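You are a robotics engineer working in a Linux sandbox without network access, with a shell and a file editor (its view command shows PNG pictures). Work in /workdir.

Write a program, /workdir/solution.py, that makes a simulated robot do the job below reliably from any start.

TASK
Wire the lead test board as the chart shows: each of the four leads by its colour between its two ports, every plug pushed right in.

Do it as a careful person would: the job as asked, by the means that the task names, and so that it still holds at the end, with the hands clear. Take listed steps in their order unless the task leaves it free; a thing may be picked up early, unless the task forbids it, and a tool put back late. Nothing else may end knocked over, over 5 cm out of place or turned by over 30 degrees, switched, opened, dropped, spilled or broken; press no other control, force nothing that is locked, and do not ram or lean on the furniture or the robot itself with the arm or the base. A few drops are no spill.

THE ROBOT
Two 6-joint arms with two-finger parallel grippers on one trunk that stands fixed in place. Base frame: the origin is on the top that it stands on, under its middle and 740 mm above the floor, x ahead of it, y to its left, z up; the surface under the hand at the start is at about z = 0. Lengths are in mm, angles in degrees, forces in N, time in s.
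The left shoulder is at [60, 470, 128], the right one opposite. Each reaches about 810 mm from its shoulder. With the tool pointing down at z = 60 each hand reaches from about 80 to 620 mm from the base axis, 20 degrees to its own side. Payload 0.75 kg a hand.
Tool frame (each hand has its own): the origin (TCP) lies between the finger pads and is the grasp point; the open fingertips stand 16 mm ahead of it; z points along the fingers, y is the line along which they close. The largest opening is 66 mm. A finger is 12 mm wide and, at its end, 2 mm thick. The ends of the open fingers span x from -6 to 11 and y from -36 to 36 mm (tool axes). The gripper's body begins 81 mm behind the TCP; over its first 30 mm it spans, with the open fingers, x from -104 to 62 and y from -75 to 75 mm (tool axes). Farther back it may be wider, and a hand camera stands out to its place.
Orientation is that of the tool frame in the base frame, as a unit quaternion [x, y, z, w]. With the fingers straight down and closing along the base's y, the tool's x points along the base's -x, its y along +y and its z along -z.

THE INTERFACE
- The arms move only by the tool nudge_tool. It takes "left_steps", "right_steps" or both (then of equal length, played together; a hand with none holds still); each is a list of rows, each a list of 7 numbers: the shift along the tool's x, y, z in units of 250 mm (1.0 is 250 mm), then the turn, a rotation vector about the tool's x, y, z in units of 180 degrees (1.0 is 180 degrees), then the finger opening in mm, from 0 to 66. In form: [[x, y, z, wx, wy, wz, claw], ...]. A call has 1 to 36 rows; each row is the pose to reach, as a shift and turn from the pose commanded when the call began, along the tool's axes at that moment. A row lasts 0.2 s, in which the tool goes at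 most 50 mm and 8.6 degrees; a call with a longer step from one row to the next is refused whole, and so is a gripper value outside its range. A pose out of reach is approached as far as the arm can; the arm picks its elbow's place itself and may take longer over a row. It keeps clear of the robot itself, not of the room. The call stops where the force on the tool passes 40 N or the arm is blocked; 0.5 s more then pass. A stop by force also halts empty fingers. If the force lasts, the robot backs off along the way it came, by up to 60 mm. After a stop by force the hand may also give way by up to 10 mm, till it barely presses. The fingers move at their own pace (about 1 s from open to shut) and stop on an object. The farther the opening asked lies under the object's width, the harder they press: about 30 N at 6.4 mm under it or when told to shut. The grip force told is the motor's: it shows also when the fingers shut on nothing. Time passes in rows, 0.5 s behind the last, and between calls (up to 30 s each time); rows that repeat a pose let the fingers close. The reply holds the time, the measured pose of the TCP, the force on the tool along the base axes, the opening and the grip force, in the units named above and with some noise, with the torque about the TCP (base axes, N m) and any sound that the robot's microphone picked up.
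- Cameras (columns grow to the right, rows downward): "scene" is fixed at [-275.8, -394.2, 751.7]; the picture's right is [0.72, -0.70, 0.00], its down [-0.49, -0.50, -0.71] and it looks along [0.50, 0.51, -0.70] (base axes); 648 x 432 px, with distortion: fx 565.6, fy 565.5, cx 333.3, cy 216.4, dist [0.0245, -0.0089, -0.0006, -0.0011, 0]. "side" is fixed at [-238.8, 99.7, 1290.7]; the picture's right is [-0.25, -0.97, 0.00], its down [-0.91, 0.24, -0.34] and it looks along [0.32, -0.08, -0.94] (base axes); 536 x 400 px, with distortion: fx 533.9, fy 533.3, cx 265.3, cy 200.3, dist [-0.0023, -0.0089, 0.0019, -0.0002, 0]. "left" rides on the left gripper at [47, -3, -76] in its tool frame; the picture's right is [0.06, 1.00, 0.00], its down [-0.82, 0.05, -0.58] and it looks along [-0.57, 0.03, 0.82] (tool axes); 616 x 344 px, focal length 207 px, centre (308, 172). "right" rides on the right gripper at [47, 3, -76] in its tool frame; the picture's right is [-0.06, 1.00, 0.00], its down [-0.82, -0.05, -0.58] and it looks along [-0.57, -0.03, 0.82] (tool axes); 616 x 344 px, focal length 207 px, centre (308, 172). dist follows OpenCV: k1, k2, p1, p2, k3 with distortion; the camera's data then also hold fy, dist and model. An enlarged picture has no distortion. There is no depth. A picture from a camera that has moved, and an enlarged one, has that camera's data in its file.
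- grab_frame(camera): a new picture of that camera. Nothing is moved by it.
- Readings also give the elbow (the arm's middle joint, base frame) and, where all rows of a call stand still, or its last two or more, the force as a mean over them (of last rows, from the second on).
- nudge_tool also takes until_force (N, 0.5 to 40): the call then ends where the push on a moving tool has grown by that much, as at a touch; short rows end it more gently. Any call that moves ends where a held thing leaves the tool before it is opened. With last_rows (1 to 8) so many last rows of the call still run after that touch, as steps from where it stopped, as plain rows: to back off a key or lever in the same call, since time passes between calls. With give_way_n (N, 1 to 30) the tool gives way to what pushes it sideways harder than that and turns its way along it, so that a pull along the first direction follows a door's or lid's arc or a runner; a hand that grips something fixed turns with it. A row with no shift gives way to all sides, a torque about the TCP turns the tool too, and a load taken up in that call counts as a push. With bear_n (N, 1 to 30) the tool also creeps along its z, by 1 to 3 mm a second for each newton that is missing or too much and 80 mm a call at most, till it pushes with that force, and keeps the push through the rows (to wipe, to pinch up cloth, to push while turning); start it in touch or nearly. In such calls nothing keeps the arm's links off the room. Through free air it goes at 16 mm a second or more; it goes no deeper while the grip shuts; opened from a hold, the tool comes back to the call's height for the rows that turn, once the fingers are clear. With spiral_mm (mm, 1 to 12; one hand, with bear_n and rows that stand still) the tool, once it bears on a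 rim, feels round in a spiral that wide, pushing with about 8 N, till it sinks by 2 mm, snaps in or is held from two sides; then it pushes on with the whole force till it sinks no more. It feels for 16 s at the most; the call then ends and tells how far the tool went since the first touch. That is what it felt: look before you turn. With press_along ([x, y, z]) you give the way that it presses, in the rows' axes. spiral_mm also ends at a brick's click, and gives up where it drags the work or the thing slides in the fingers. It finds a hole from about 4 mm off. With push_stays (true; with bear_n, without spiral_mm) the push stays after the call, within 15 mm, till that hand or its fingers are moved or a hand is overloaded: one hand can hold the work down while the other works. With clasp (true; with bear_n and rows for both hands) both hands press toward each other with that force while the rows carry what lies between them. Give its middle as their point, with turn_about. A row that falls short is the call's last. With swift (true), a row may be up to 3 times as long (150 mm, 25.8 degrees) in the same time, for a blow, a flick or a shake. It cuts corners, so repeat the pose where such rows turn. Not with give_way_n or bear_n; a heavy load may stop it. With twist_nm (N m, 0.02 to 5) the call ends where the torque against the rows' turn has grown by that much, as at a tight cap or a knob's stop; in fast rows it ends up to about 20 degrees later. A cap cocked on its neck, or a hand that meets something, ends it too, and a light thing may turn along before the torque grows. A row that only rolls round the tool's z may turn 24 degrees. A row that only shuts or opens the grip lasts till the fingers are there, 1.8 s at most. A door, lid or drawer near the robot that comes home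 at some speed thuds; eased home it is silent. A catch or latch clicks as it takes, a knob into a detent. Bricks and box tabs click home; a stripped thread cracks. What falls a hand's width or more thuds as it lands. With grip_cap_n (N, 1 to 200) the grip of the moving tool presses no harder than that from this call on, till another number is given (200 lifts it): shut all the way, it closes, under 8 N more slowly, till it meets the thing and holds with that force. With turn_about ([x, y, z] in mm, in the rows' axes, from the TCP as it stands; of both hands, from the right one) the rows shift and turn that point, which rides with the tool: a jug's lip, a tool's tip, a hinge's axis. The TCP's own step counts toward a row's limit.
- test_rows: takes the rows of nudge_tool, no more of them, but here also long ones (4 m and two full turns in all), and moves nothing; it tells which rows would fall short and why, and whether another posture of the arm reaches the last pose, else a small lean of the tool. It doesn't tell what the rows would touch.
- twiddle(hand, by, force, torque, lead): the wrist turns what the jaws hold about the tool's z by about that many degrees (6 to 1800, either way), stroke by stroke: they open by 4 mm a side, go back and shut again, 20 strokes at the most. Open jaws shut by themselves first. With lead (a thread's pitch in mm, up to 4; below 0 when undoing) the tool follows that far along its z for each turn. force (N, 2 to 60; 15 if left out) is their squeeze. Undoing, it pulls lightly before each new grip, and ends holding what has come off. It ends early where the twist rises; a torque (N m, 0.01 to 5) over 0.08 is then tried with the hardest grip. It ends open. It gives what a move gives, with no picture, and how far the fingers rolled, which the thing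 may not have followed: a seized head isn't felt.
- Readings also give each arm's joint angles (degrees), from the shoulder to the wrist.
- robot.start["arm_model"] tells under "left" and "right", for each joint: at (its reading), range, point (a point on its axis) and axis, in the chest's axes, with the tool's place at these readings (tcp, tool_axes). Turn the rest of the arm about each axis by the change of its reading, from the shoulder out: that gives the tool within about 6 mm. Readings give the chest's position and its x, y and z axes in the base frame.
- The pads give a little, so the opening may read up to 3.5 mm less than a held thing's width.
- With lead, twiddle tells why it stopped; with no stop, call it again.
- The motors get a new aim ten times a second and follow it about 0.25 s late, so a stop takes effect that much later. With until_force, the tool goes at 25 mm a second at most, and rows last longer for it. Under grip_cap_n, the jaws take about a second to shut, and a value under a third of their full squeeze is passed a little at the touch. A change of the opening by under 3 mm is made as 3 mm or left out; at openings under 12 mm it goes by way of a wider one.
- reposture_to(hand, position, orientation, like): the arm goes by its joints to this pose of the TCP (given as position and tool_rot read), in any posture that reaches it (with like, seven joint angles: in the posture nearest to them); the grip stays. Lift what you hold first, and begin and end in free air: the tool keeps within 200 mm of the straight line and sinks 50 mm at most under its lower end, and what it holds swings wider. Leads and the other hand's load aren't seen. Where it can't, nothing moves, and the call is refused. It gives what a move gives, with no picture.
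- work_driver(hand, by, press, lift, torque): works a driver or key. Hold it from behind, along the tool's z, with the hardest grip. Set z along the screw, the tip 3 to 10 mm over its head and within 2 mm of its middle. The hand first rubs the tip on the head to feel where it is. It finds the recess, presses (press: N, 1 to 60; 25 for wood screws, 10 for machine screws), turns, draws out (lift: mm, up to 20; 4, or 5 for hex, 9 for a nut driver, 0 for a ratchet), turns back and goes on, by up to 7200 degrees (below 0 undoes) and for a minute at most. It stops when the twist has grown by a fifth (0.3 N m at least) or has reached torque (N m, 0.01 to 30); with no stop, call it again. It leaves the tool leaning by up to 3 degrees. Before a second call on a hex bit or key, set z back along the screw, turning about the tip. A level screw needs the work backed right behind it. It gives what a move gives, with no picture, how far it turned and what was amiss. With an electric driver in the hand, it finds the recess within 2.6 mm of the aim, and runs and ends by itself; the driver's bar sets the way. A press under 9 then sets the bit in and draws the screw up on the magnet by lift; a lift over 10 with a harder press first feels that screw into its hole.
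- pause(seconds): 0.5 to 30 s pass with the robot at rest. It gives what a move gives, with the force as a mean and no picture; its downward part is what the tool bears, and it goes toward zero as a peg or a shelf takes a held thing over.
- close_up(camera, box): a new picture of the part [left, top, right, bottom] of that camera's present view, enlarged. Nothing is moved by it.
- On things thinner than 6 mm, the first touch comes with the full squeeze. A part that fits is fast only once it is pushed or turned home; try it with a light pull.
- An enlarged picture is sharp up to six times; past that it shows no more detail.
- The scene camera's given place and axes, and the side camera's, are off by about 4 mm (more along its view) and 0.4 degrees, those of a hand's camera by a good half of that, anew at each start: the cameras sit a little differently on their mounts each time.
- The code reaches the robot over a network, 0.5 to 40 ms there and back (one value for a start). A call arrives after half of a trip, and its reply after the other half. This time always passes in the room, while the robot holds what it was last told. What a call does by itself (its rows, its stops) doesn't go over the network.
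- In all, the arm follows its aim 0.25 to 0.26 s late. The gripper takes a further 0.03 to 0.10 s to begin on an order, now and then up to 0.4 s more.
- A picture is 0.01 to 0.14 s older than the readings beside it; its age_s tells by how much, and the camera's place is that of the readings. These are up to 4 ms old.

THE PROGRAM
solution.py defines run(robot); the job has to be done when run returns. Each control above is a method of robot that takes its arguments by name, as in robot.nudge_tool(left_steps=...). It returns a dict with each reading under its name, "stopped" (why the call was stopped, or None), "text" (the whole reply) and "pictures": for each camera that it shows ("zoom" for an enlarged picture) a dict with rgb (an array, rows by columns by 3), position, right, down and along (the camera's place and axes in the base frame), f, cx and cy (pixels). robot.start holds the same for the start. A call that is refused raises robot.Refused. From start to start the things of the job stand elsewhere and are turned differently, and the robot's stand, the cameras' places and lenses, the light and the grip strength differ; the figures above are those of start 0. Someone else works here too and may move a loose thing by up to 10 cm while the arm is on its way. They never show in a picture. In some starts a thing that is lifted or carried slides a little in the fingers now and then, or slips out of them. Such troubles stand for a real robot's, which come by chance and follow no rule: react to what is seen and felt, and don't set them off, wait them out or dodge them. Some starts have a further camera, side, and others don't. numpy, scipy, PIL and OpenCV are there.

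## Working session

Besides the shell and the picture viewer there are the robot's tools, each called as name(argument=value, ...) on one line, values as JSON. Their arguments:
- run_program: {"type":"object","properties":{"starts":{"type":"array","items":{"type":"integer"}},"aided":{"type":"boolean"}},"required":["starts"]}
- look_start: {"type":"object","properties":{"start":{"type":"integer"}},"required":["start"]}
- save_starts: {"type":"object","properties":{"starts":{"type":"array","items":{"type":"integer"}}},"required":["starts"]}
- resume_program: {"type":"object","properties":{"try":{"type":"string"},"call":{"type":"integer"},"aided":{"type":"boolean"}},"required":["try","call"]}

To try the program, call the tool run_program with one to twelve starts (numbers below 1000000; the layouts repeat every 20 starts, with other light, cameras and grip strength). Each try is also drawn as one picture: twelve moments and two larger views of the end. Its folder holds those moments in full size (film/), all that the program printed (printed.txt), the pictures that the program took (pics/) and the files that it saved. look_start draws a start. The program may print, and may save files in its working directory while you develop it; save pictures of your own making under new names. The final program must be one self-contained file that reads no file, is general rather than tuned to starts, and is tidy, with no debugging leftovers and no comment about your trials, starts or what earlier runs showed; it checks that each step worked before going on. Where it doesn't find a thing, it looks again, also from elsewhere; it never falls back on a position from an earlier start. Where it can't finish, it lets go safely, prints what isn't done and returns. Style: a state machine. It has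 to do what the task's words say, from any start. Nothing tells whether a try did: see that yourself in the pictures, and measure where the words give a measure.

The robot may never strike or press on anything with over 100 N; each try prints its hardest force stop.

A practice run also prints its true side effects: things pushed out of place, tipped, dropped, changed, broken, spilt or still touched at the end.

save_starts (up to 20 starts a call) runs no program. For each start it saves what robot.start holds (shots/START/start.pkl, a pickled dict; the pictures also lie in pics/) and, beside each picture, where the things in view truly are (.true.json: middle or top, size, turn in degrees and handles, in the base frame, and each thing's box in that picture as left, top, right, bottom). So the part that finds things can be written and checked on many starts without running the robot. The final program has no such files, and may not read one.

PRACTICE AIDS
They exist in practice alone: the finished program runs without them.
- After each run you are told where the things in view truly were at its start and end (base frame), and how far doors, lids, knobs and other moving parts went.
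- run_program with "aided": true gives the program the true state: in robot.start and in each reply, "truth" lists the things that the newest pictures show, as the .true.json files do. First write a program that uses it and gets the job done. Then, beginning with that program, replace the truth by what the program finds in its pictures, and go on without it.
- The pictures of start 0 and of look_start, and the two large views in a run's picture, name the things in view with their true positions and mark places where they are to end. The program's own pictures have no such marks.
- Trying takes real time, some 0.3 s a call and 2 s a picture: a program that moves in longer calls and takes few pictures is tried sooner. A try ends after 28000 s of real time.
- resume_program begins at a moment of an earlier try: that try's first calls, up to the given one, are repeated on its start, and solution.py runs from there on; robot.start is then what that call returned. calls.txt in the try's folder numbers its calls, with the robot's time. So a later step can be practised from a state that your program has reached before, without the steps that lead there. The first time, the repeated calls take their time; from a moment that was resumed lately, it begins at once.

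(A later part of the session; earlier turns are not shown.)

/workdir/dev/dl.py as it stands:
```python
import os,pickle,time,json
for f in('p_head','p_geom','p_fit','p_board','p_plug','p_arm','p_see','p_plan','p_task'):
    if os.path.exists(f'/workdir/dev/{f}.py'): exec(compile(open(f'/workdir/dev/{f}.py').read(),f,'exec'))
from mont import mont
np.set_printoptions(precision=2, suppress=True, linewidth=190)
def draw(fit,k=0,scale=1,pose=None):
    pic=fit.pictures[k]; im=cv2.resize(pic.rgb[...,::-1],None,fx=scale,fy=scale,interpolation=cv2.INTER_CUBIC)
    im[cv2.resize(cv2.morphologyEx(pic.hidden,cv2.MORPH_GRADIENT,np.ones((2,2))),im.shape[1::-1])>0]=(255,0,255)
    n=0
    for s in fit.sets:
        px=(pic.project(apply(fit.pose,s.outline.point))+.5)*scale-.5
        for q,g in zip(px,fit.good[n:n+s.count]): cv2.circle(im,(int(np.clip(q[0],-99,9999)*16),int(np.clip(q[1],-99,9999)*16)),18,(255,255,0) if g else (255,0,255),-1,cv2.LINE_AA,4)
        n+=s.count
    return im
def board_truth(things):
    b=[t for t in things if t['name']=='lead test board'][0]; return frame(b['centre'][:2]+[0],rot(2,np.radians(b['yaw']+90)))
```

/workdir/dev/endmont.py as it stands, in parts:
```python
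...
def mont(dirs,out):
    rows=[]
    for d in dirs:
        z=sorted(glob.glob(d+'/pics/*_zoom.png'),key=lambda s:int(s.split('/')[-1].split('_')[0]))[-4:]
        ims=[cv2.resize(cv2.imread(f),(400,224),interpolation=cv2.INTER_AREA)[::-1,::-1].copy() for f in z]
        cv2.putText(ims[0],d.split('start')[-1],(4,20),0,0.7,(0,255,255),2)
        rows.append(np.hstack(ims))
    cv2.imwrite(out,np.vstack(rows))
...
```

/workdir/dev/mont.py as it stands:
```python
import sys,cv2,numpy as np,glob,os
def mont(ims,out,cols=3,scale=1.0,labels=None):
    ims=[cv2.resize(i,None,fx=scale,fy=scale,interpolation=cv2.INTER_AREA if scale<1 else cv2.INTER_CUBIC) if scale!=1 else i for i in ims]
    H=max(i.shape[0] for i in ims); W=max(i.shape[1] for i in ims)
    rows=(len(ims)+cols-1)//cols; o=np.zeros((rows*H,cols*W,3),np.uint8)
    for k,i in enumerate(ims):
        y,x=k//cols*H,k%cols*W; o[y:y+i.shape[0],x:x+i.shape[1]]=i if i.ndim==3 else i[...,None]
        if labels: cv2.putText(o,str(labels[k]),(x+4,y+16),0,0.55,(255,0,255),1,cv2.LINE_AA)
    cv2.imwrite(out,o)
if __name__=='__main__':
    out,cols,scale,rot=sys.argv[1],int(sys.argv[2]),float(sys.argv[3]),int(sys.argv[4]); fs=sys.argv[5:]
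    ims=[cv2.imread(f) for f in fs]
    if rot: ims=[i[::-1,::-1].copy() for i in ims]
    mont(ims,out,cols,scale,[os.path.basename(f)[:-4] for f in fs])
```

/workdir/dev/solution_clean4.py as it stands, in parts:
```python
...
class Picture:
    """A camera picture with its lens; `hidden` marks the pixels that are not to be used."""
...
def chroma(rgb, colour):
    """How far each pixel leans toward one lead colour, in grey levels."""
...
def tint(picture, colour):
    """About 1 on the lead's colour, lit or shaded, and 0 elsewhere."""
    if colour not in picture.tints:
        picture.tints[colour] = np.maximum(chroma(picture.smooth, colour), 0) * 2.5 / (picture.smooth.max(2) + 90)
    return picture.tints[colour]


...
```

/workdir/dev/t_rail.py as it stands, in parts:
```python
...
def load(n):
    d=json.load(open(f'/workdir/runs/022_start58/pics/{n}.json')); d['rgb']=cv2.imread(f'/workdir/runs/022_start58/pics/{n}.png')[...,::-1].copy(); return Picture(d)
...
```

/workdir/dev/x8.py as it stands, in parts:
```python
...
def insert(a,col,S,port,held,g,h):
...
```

View /workdir/v/a.png

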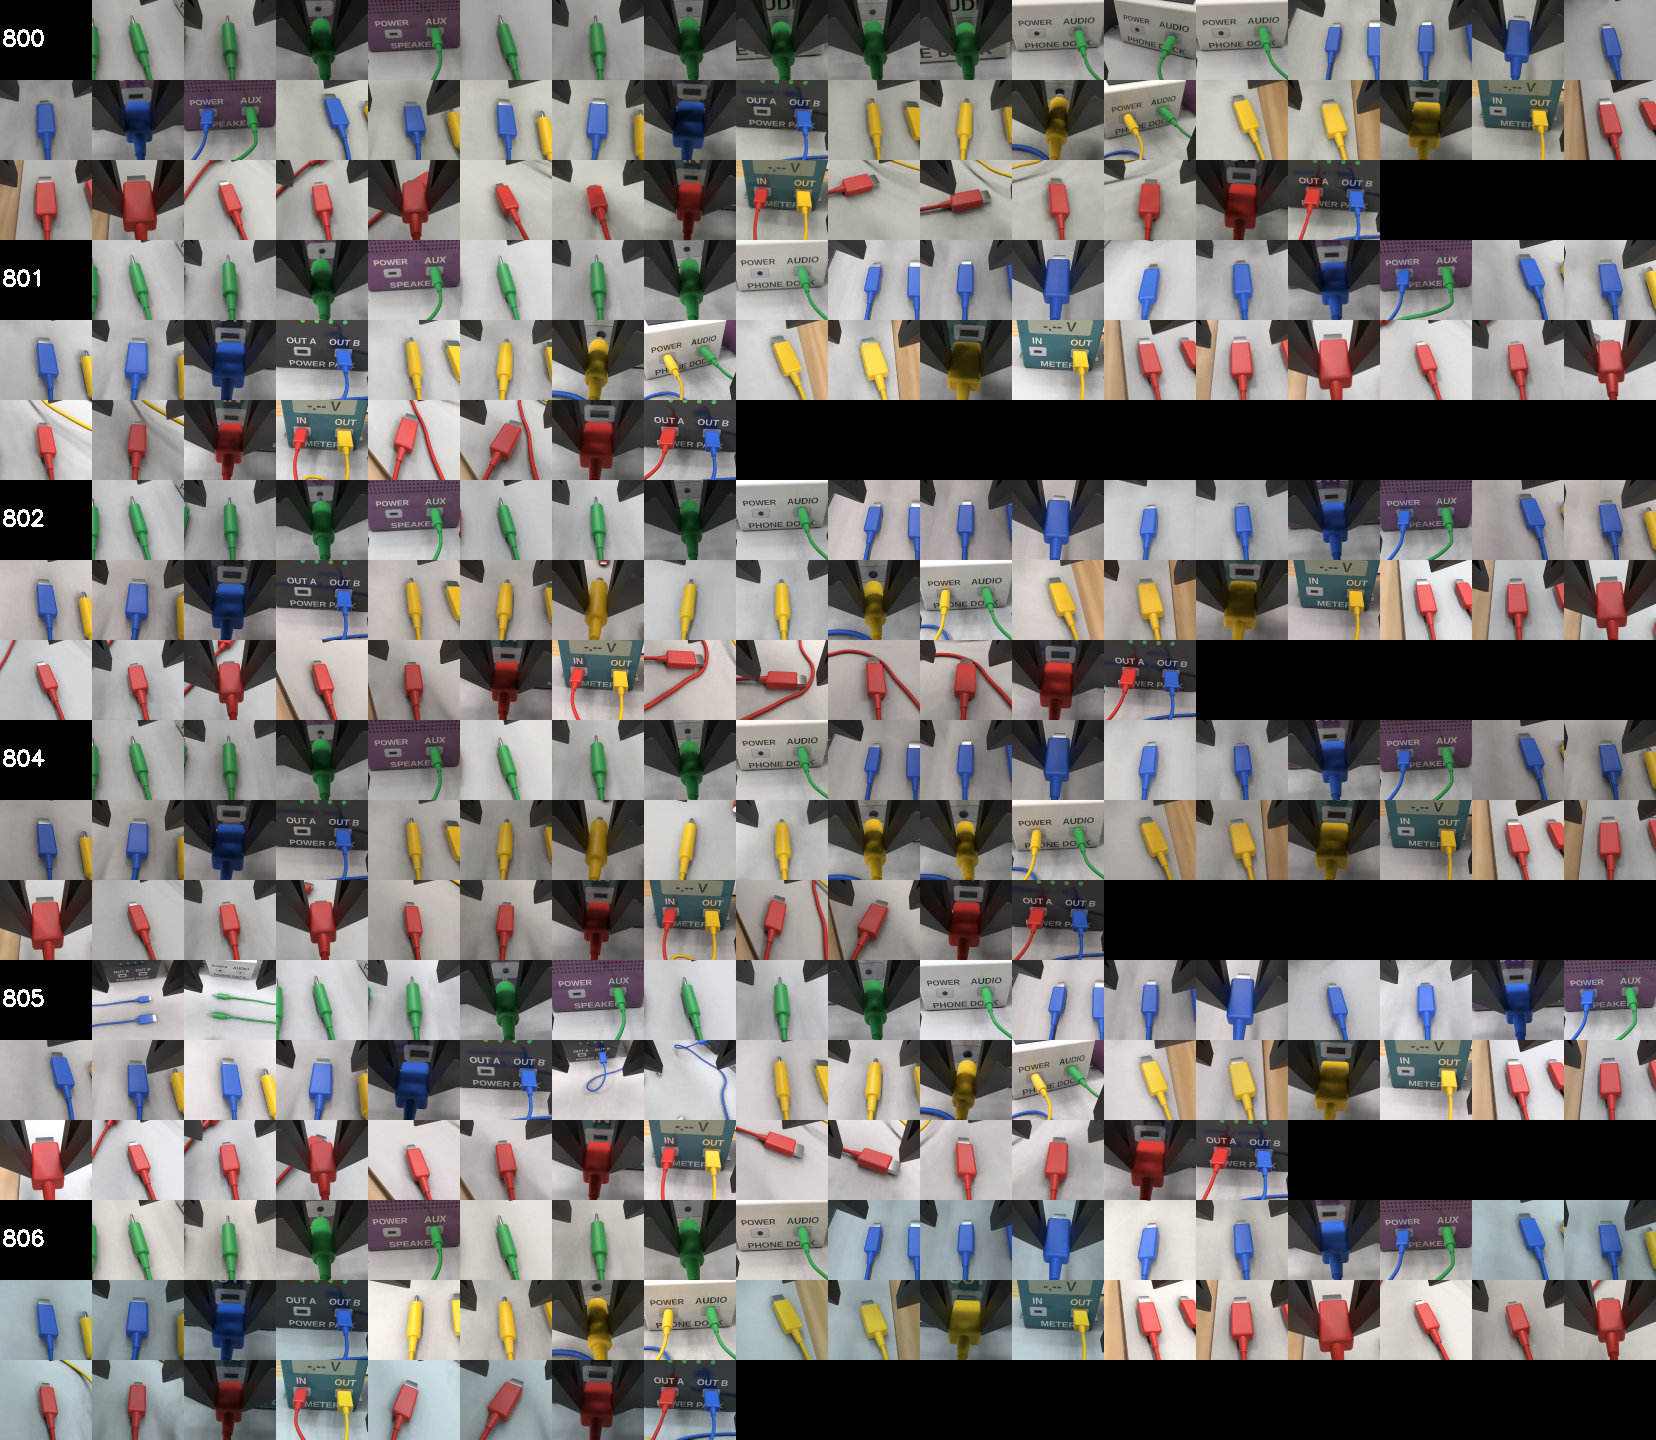

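View /workdir/v/b.png

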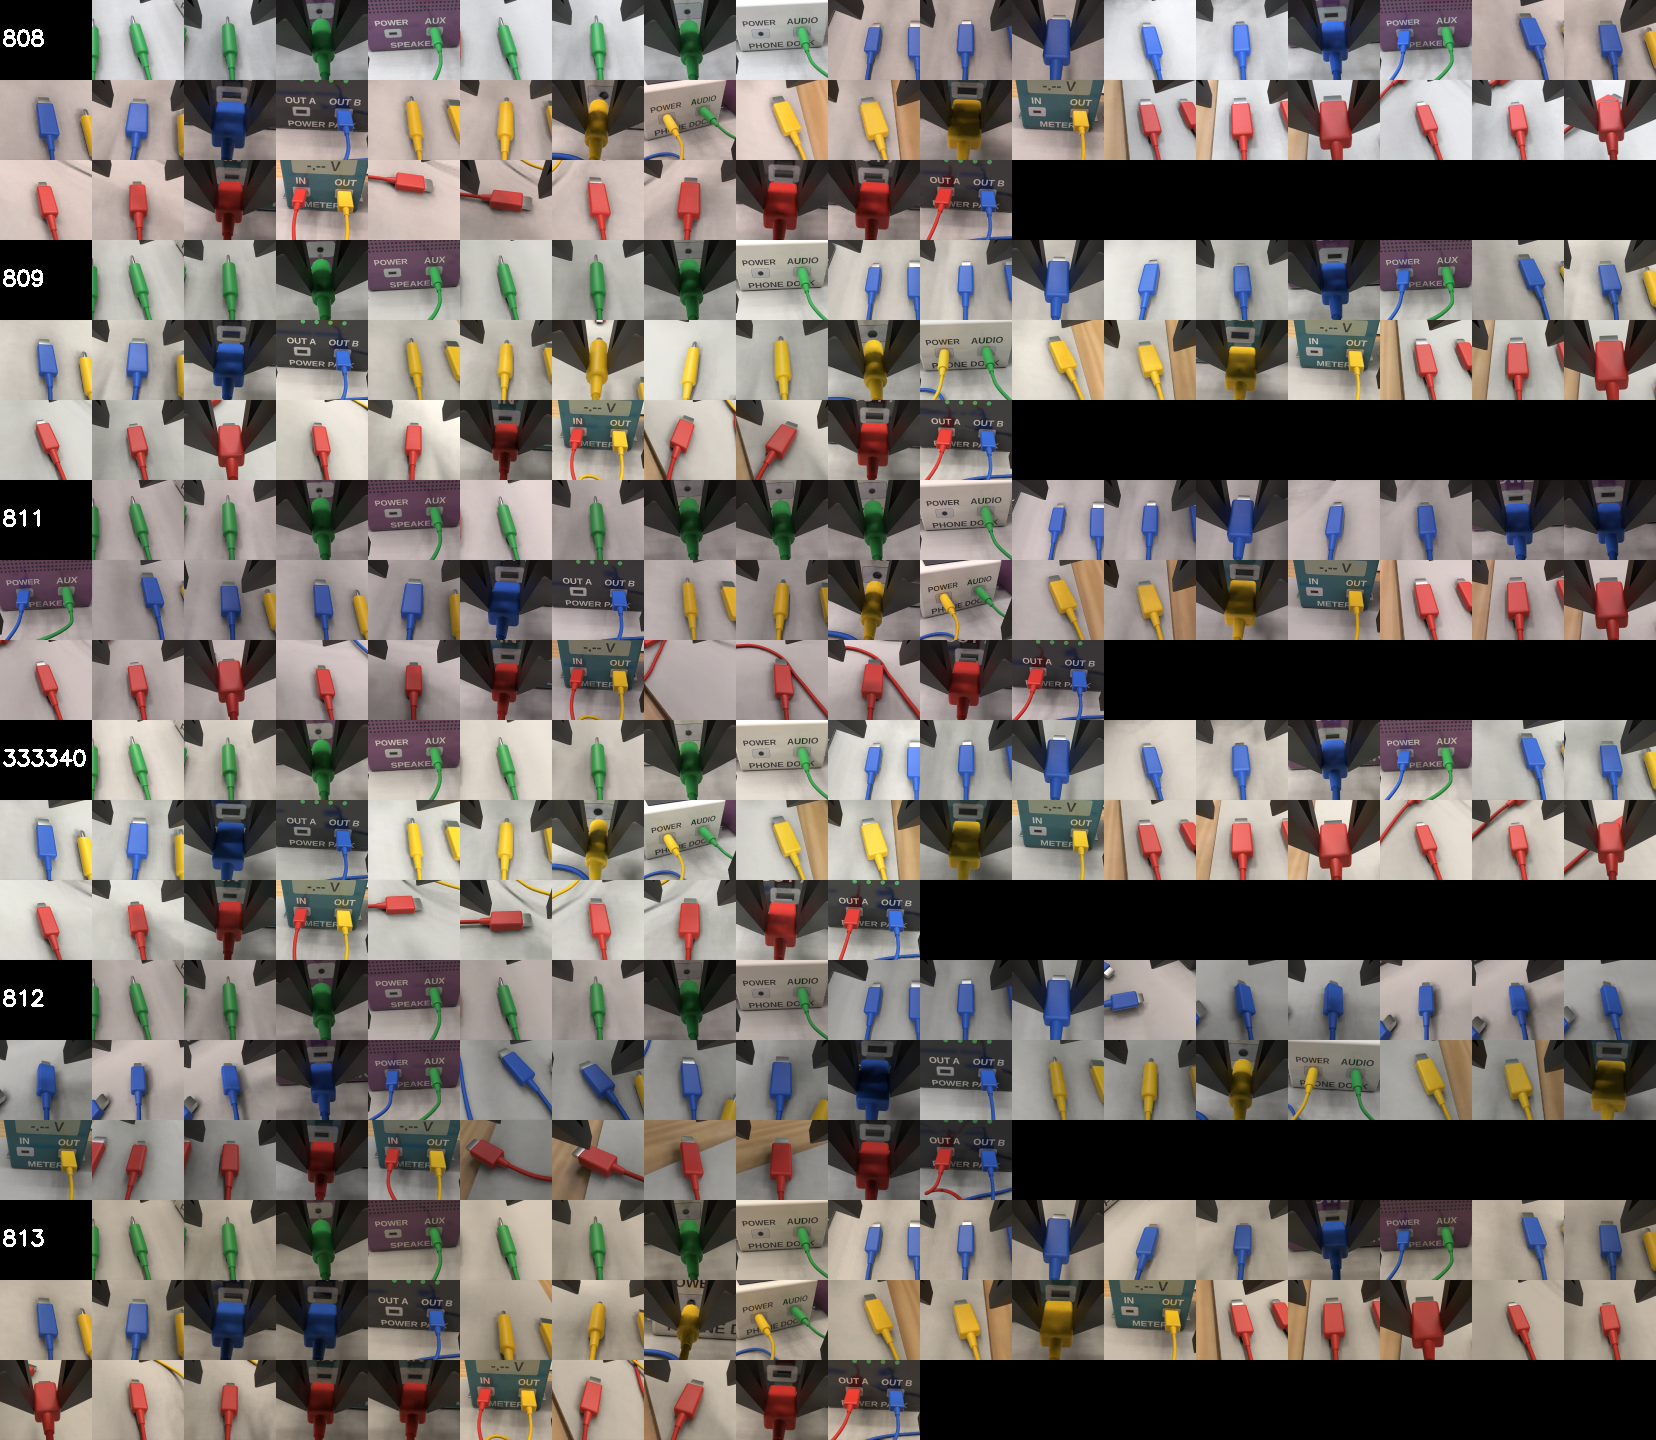

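View /workdir/v/c.png

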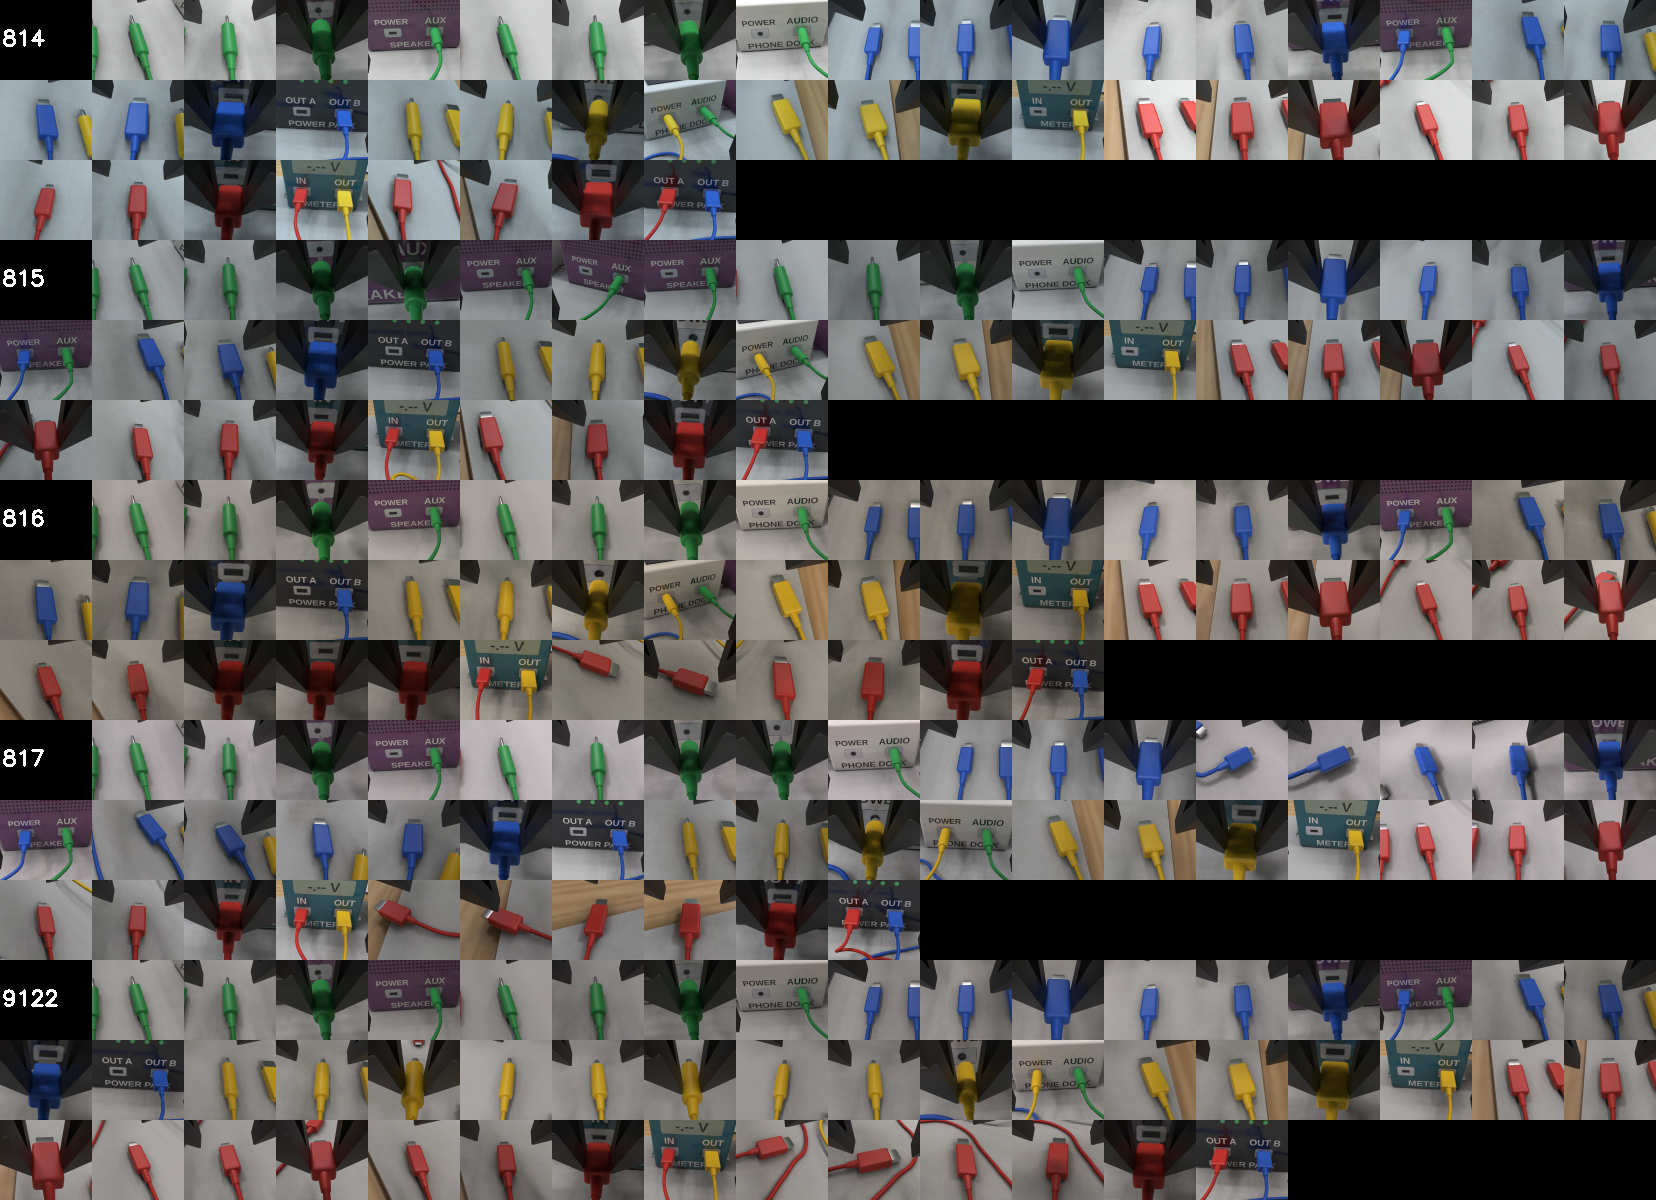

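View /workdir/runs/039_start871265/film.png

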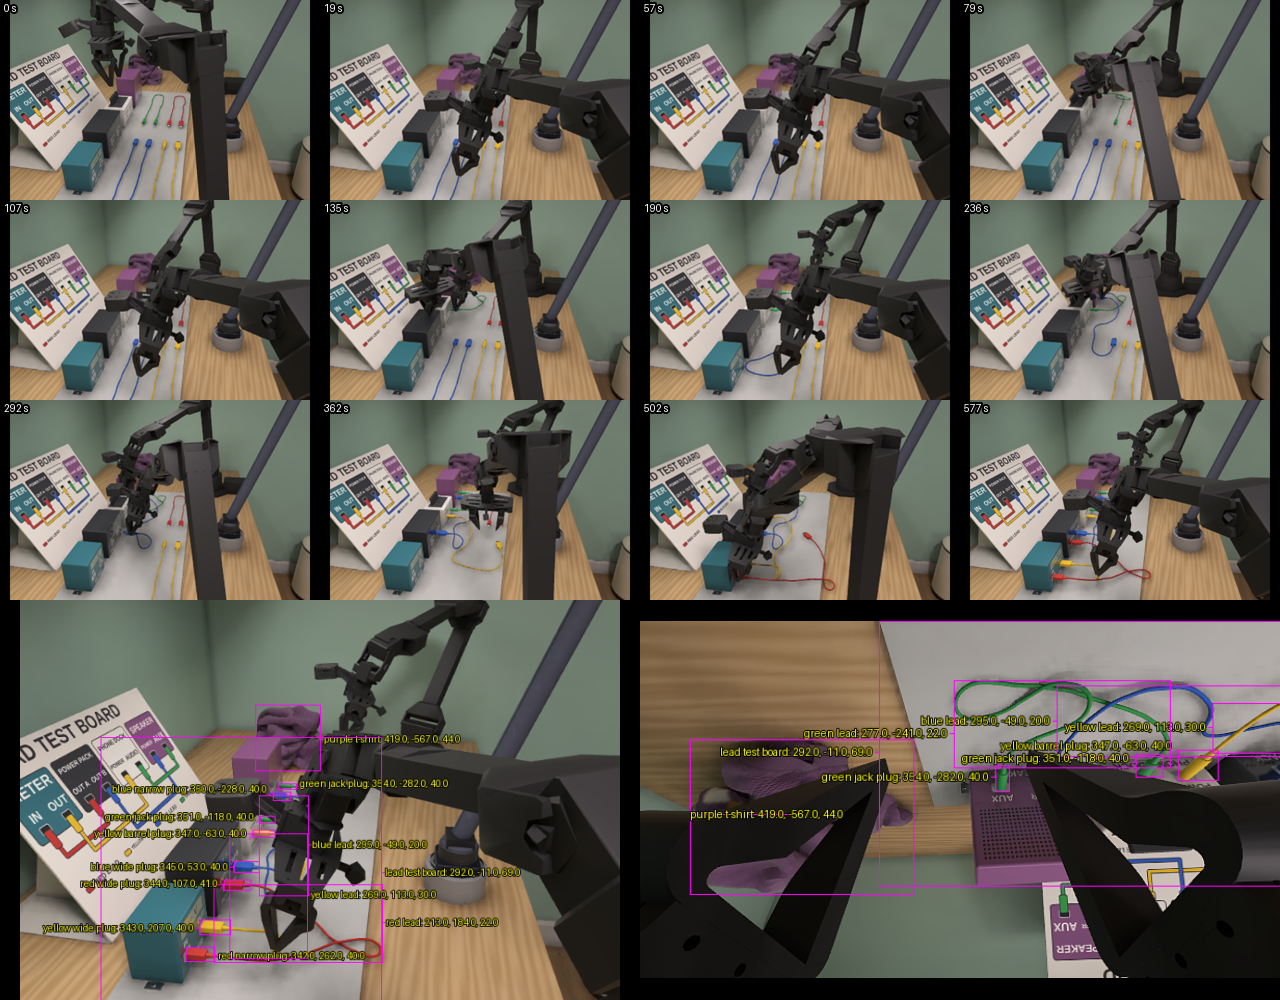

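```bash
cd /workdir; ls runs/038_start805/pics | grep zoom | sort -n | sed -n '4,8p;29,33p' | tr '\n' ' '; python - <<'EOF'
import cv2,numpy as np,glob,sys
sys.path.insert(0,'dev'); from mont import mont
exec(open('dev/dl.py').read())
z=sorted((int(f.split('/')[-1].split('_')[0]),f) for f in glob.glob('runs/038_start805/pics/*_zoom.png'))
sel=[x for x in z if 1.5<json.load(open(x[1][:-4]+'.json'))['f']/207<1.9]
print([n for n,f in sel])
ims=[];lab=[]
for n,f in sel:
    d=json.load(open(f[:-4]+'.json')); d['rgb']=cv2.imread(f)[...,::-1].copy(); p=Picture(d); t=tint(p,'yellow')
    ims+= [cv2.imread(f)]; lab+=[str(n)]
    print(n,t.max().round(2),(t>0.9).sum(),(t>0.6).sum())
mont(ims,'v/a.png',3,0.8,lab)
EOF
```

```text
014_zoom.png 026_zoom.json 026_zoom.png 027_zoom.json 027_zoom.png 115_zoom.json 115_zoom.png 136_zoom.json 136_zoom.png 141_zoom.json [31, 36, 41, 46, 243, 248]
31 1.39 4167 6567
36 1.37 2521 5365
41 0.23 0 0
46 0.67 0 79
243 0.3 0 0
248 1.37 1933 3294
```

View /workdir/v/a.png

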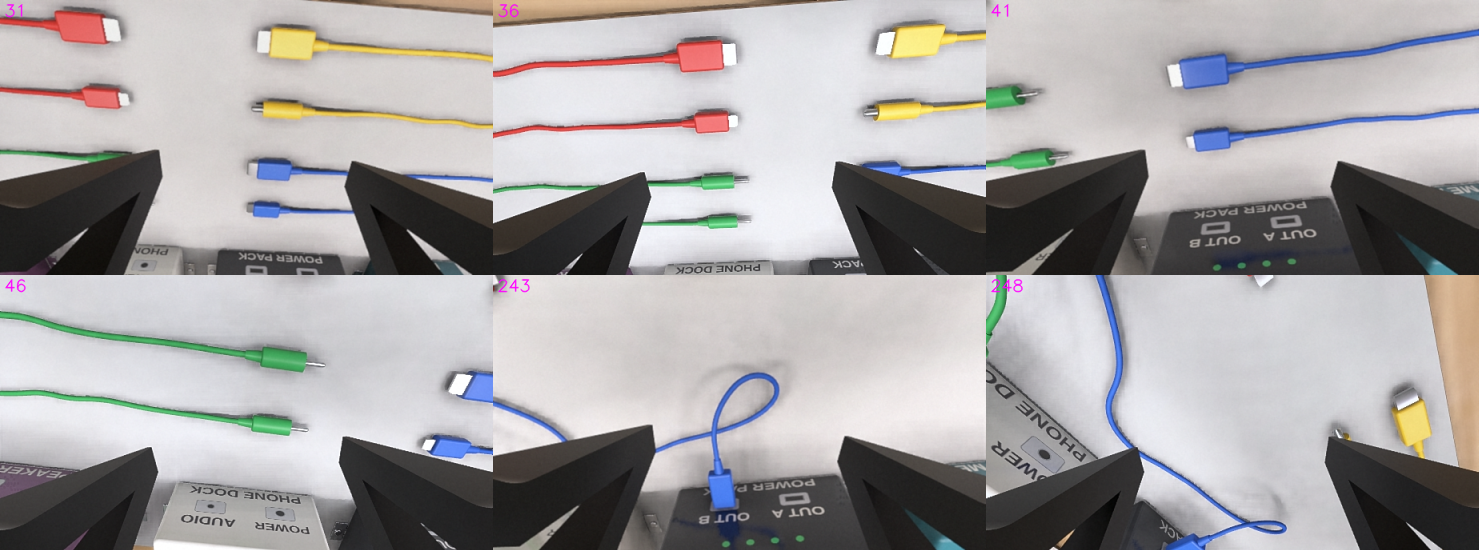

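```bash
cd /workdir/dev; cat > t_ymargin.py <<'EOF'
exec(open('/workdir/dev/dl.py').read())
import glob
def one(d):
    z=sorted((int(f.split('/')[-1].split('_')[0]),f) for f in glob.glob(d+'/pics/*_zoom.png'))
    res={'survey':[], 'close':[]}
    for n,f in z:
        j=json.load(open(f[:-4]+'.json')); k=j['f']/207
        kind='survey' if 1.5<k<1.9 and n<60 else 'close' if 2.7<k<2.95 else None
        if not kind: continue
        rgb=cv2.imread(f)[...,::-1].astype(np.float32); s=cv2.GaussianBlur(rgb,(0,0),0.7)
        t=np.maximum(chroma(s,'yellow'),0)*2.5/(s.max(2)+90)
        m=(t>0.5)&(s[...,1]>0.8*s[...,0])
        dist=cv2.distanceTransform(m.astype(np.uint8),cv2.DIST_L2,5)
        r=dist.max()
        if (kind=='survey' and 11<r<26) or (kind=='close' and 18<r<70):
            c=np.unravel_index(dist.argmax(),dist.shape); disc=np.zeros(m.shape,np.uint8); cv2.circle(disc,c[::-1],int(0.8*r),1,-1)
            res[kind].append((float(np.median(t[disc>0])),n,np.median(s[disc>0],0).round().astype(int).tolist()))
    return os.path.basename(d),res
from multiprocessing import Pool
ds=[d for d in sorted(glob.glob('/workdir/runs/03[0-9]_*')) if os.path.exists(d+'/pics')]
with Pool(2) as P: R=P.map(one,ds)
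print(len(R),'runs')
for kind in('survey','close'):
    v=sorted((min(r[kind]),n) for n,r in R if r[kind])
    print(kind,len(v),np.percentile([x[0][0] for x in v],[0,2,5,10,25,50]))
    for x in v[:8]: print('   ',x[1],round(x[0][0],2),x[0][1:])
EOF
time python t_ymargin.py; grep -n "BOARD_HALF" p_board.py | head -3
```

```text
108 runs
survey 86 [0.52 0.52 0.54 0.57 0.6  1.03]
    034_start604 0.52 (30, [177, 155, 122])
    036_start614 0.52 (35, [152, 129, 101])
    039_start815 0.52 (30, [159, 136, 107])
    037_start740 0.52 (35, [169, 143, 115])
    037_start720 0.54 (30, [231, 197, 161])
    034_start605 0.54 (30, [186, 154, 126])
    039_start817 0.56 (30, [153, 126, 98])
    030_start308 0.56 (35, [153, 128, 99])
close 98 [0.52 0.52 0.53 0.53 0.54 0.57]
    034_start605 0.52 (378, [144, 117, 95])
    037_start740 0.52 (306, [174, 146, 119])
    031_start316 0.52 (389, [138, 115, 90])
    033_start512 0.52 (360, [162, 132, 109])
    039_start815 0.52 (348, [146, 125, 97])
    034_start604 0.53 (487, [182, 159, 125])
    038_start804 0.53 (361, [168, 141, 114])
    030_start308 0.53 (341, [159, 133, 106])
4:BOARD_HALF, BOARD_TOP = (155.0, 370.0), 8.0
67:    x, y, z = *BOARD_HALF, BOARD_TOP
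real	0m29.365s
user	0m50.922s
sys	0m1.134s
```

```bash
cd /workdir/dev; sed -i 's/m=(t>0.5)&(s\[...,1\]>0.8\*s\[...,0\])/m=(t>0.5)\&((s[...,1]-s[...,2])>2.2*(s[...,0]-s[...,1]))/' t_ymargin.py; python t_ymargin.py
```

```text
108 runs
survey 105 [0.78 0.85 0.89 0.92 1.04 1.12]
    037_start722 0.78 (35, [255, 255, 148])
    037_start720 0.83 (30, [254, 254, 139])
    038_start808 0.85 (35, [254, 252, 137])
    038_start805 0.86 (31, [238, 222, 126])
    032_start406 0.87 (36, [214, 205, 109])
    030_start300 0.89 (30, [251, 236, 130])
    038_start806 0.9 (30, [223, 215, 110])
    038_start801 0.9 (35, [243, 226, 123])
close 108 [1.07 1.1  1.11 1.14 1.18 1.22]
    036_start617 1.07 (316, [171, 155, 59])
    039_start45678 1.09 (222, [109, 83, 16])
    030_start300 1.1 (281, [254, 234, 103])
    031_start317 1.1 (199, [106, 85, 18])
    037_start702 1.1 (259, [254, 253, 103])
    031_start315 1.11 (233, [109, 86, 18])
    038_start805 1.11 (291, [233, 202, 89])
    036_start614 1.11 (206, [127, 97, 22])
```

```bash
cd /workdir; md5sum solution.py runs/038_start800/solution.py runs/039_start871265/solution.py; python -c "import ast;ast.parse(open('solution.py').read());print('parses')"; tail -3 solution.py
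```

```text
27feb7ecdba3a2e1ad15958937b91714  solution.py
27feb7ecdba3a2e1ad15958937b91714  runs/038_start800/solution.py
27feb7ecdba3a2e1ad15958937b91714  runs/039_start871265/solution.py
parses

def run(robot):
    Job(robot).run()
```

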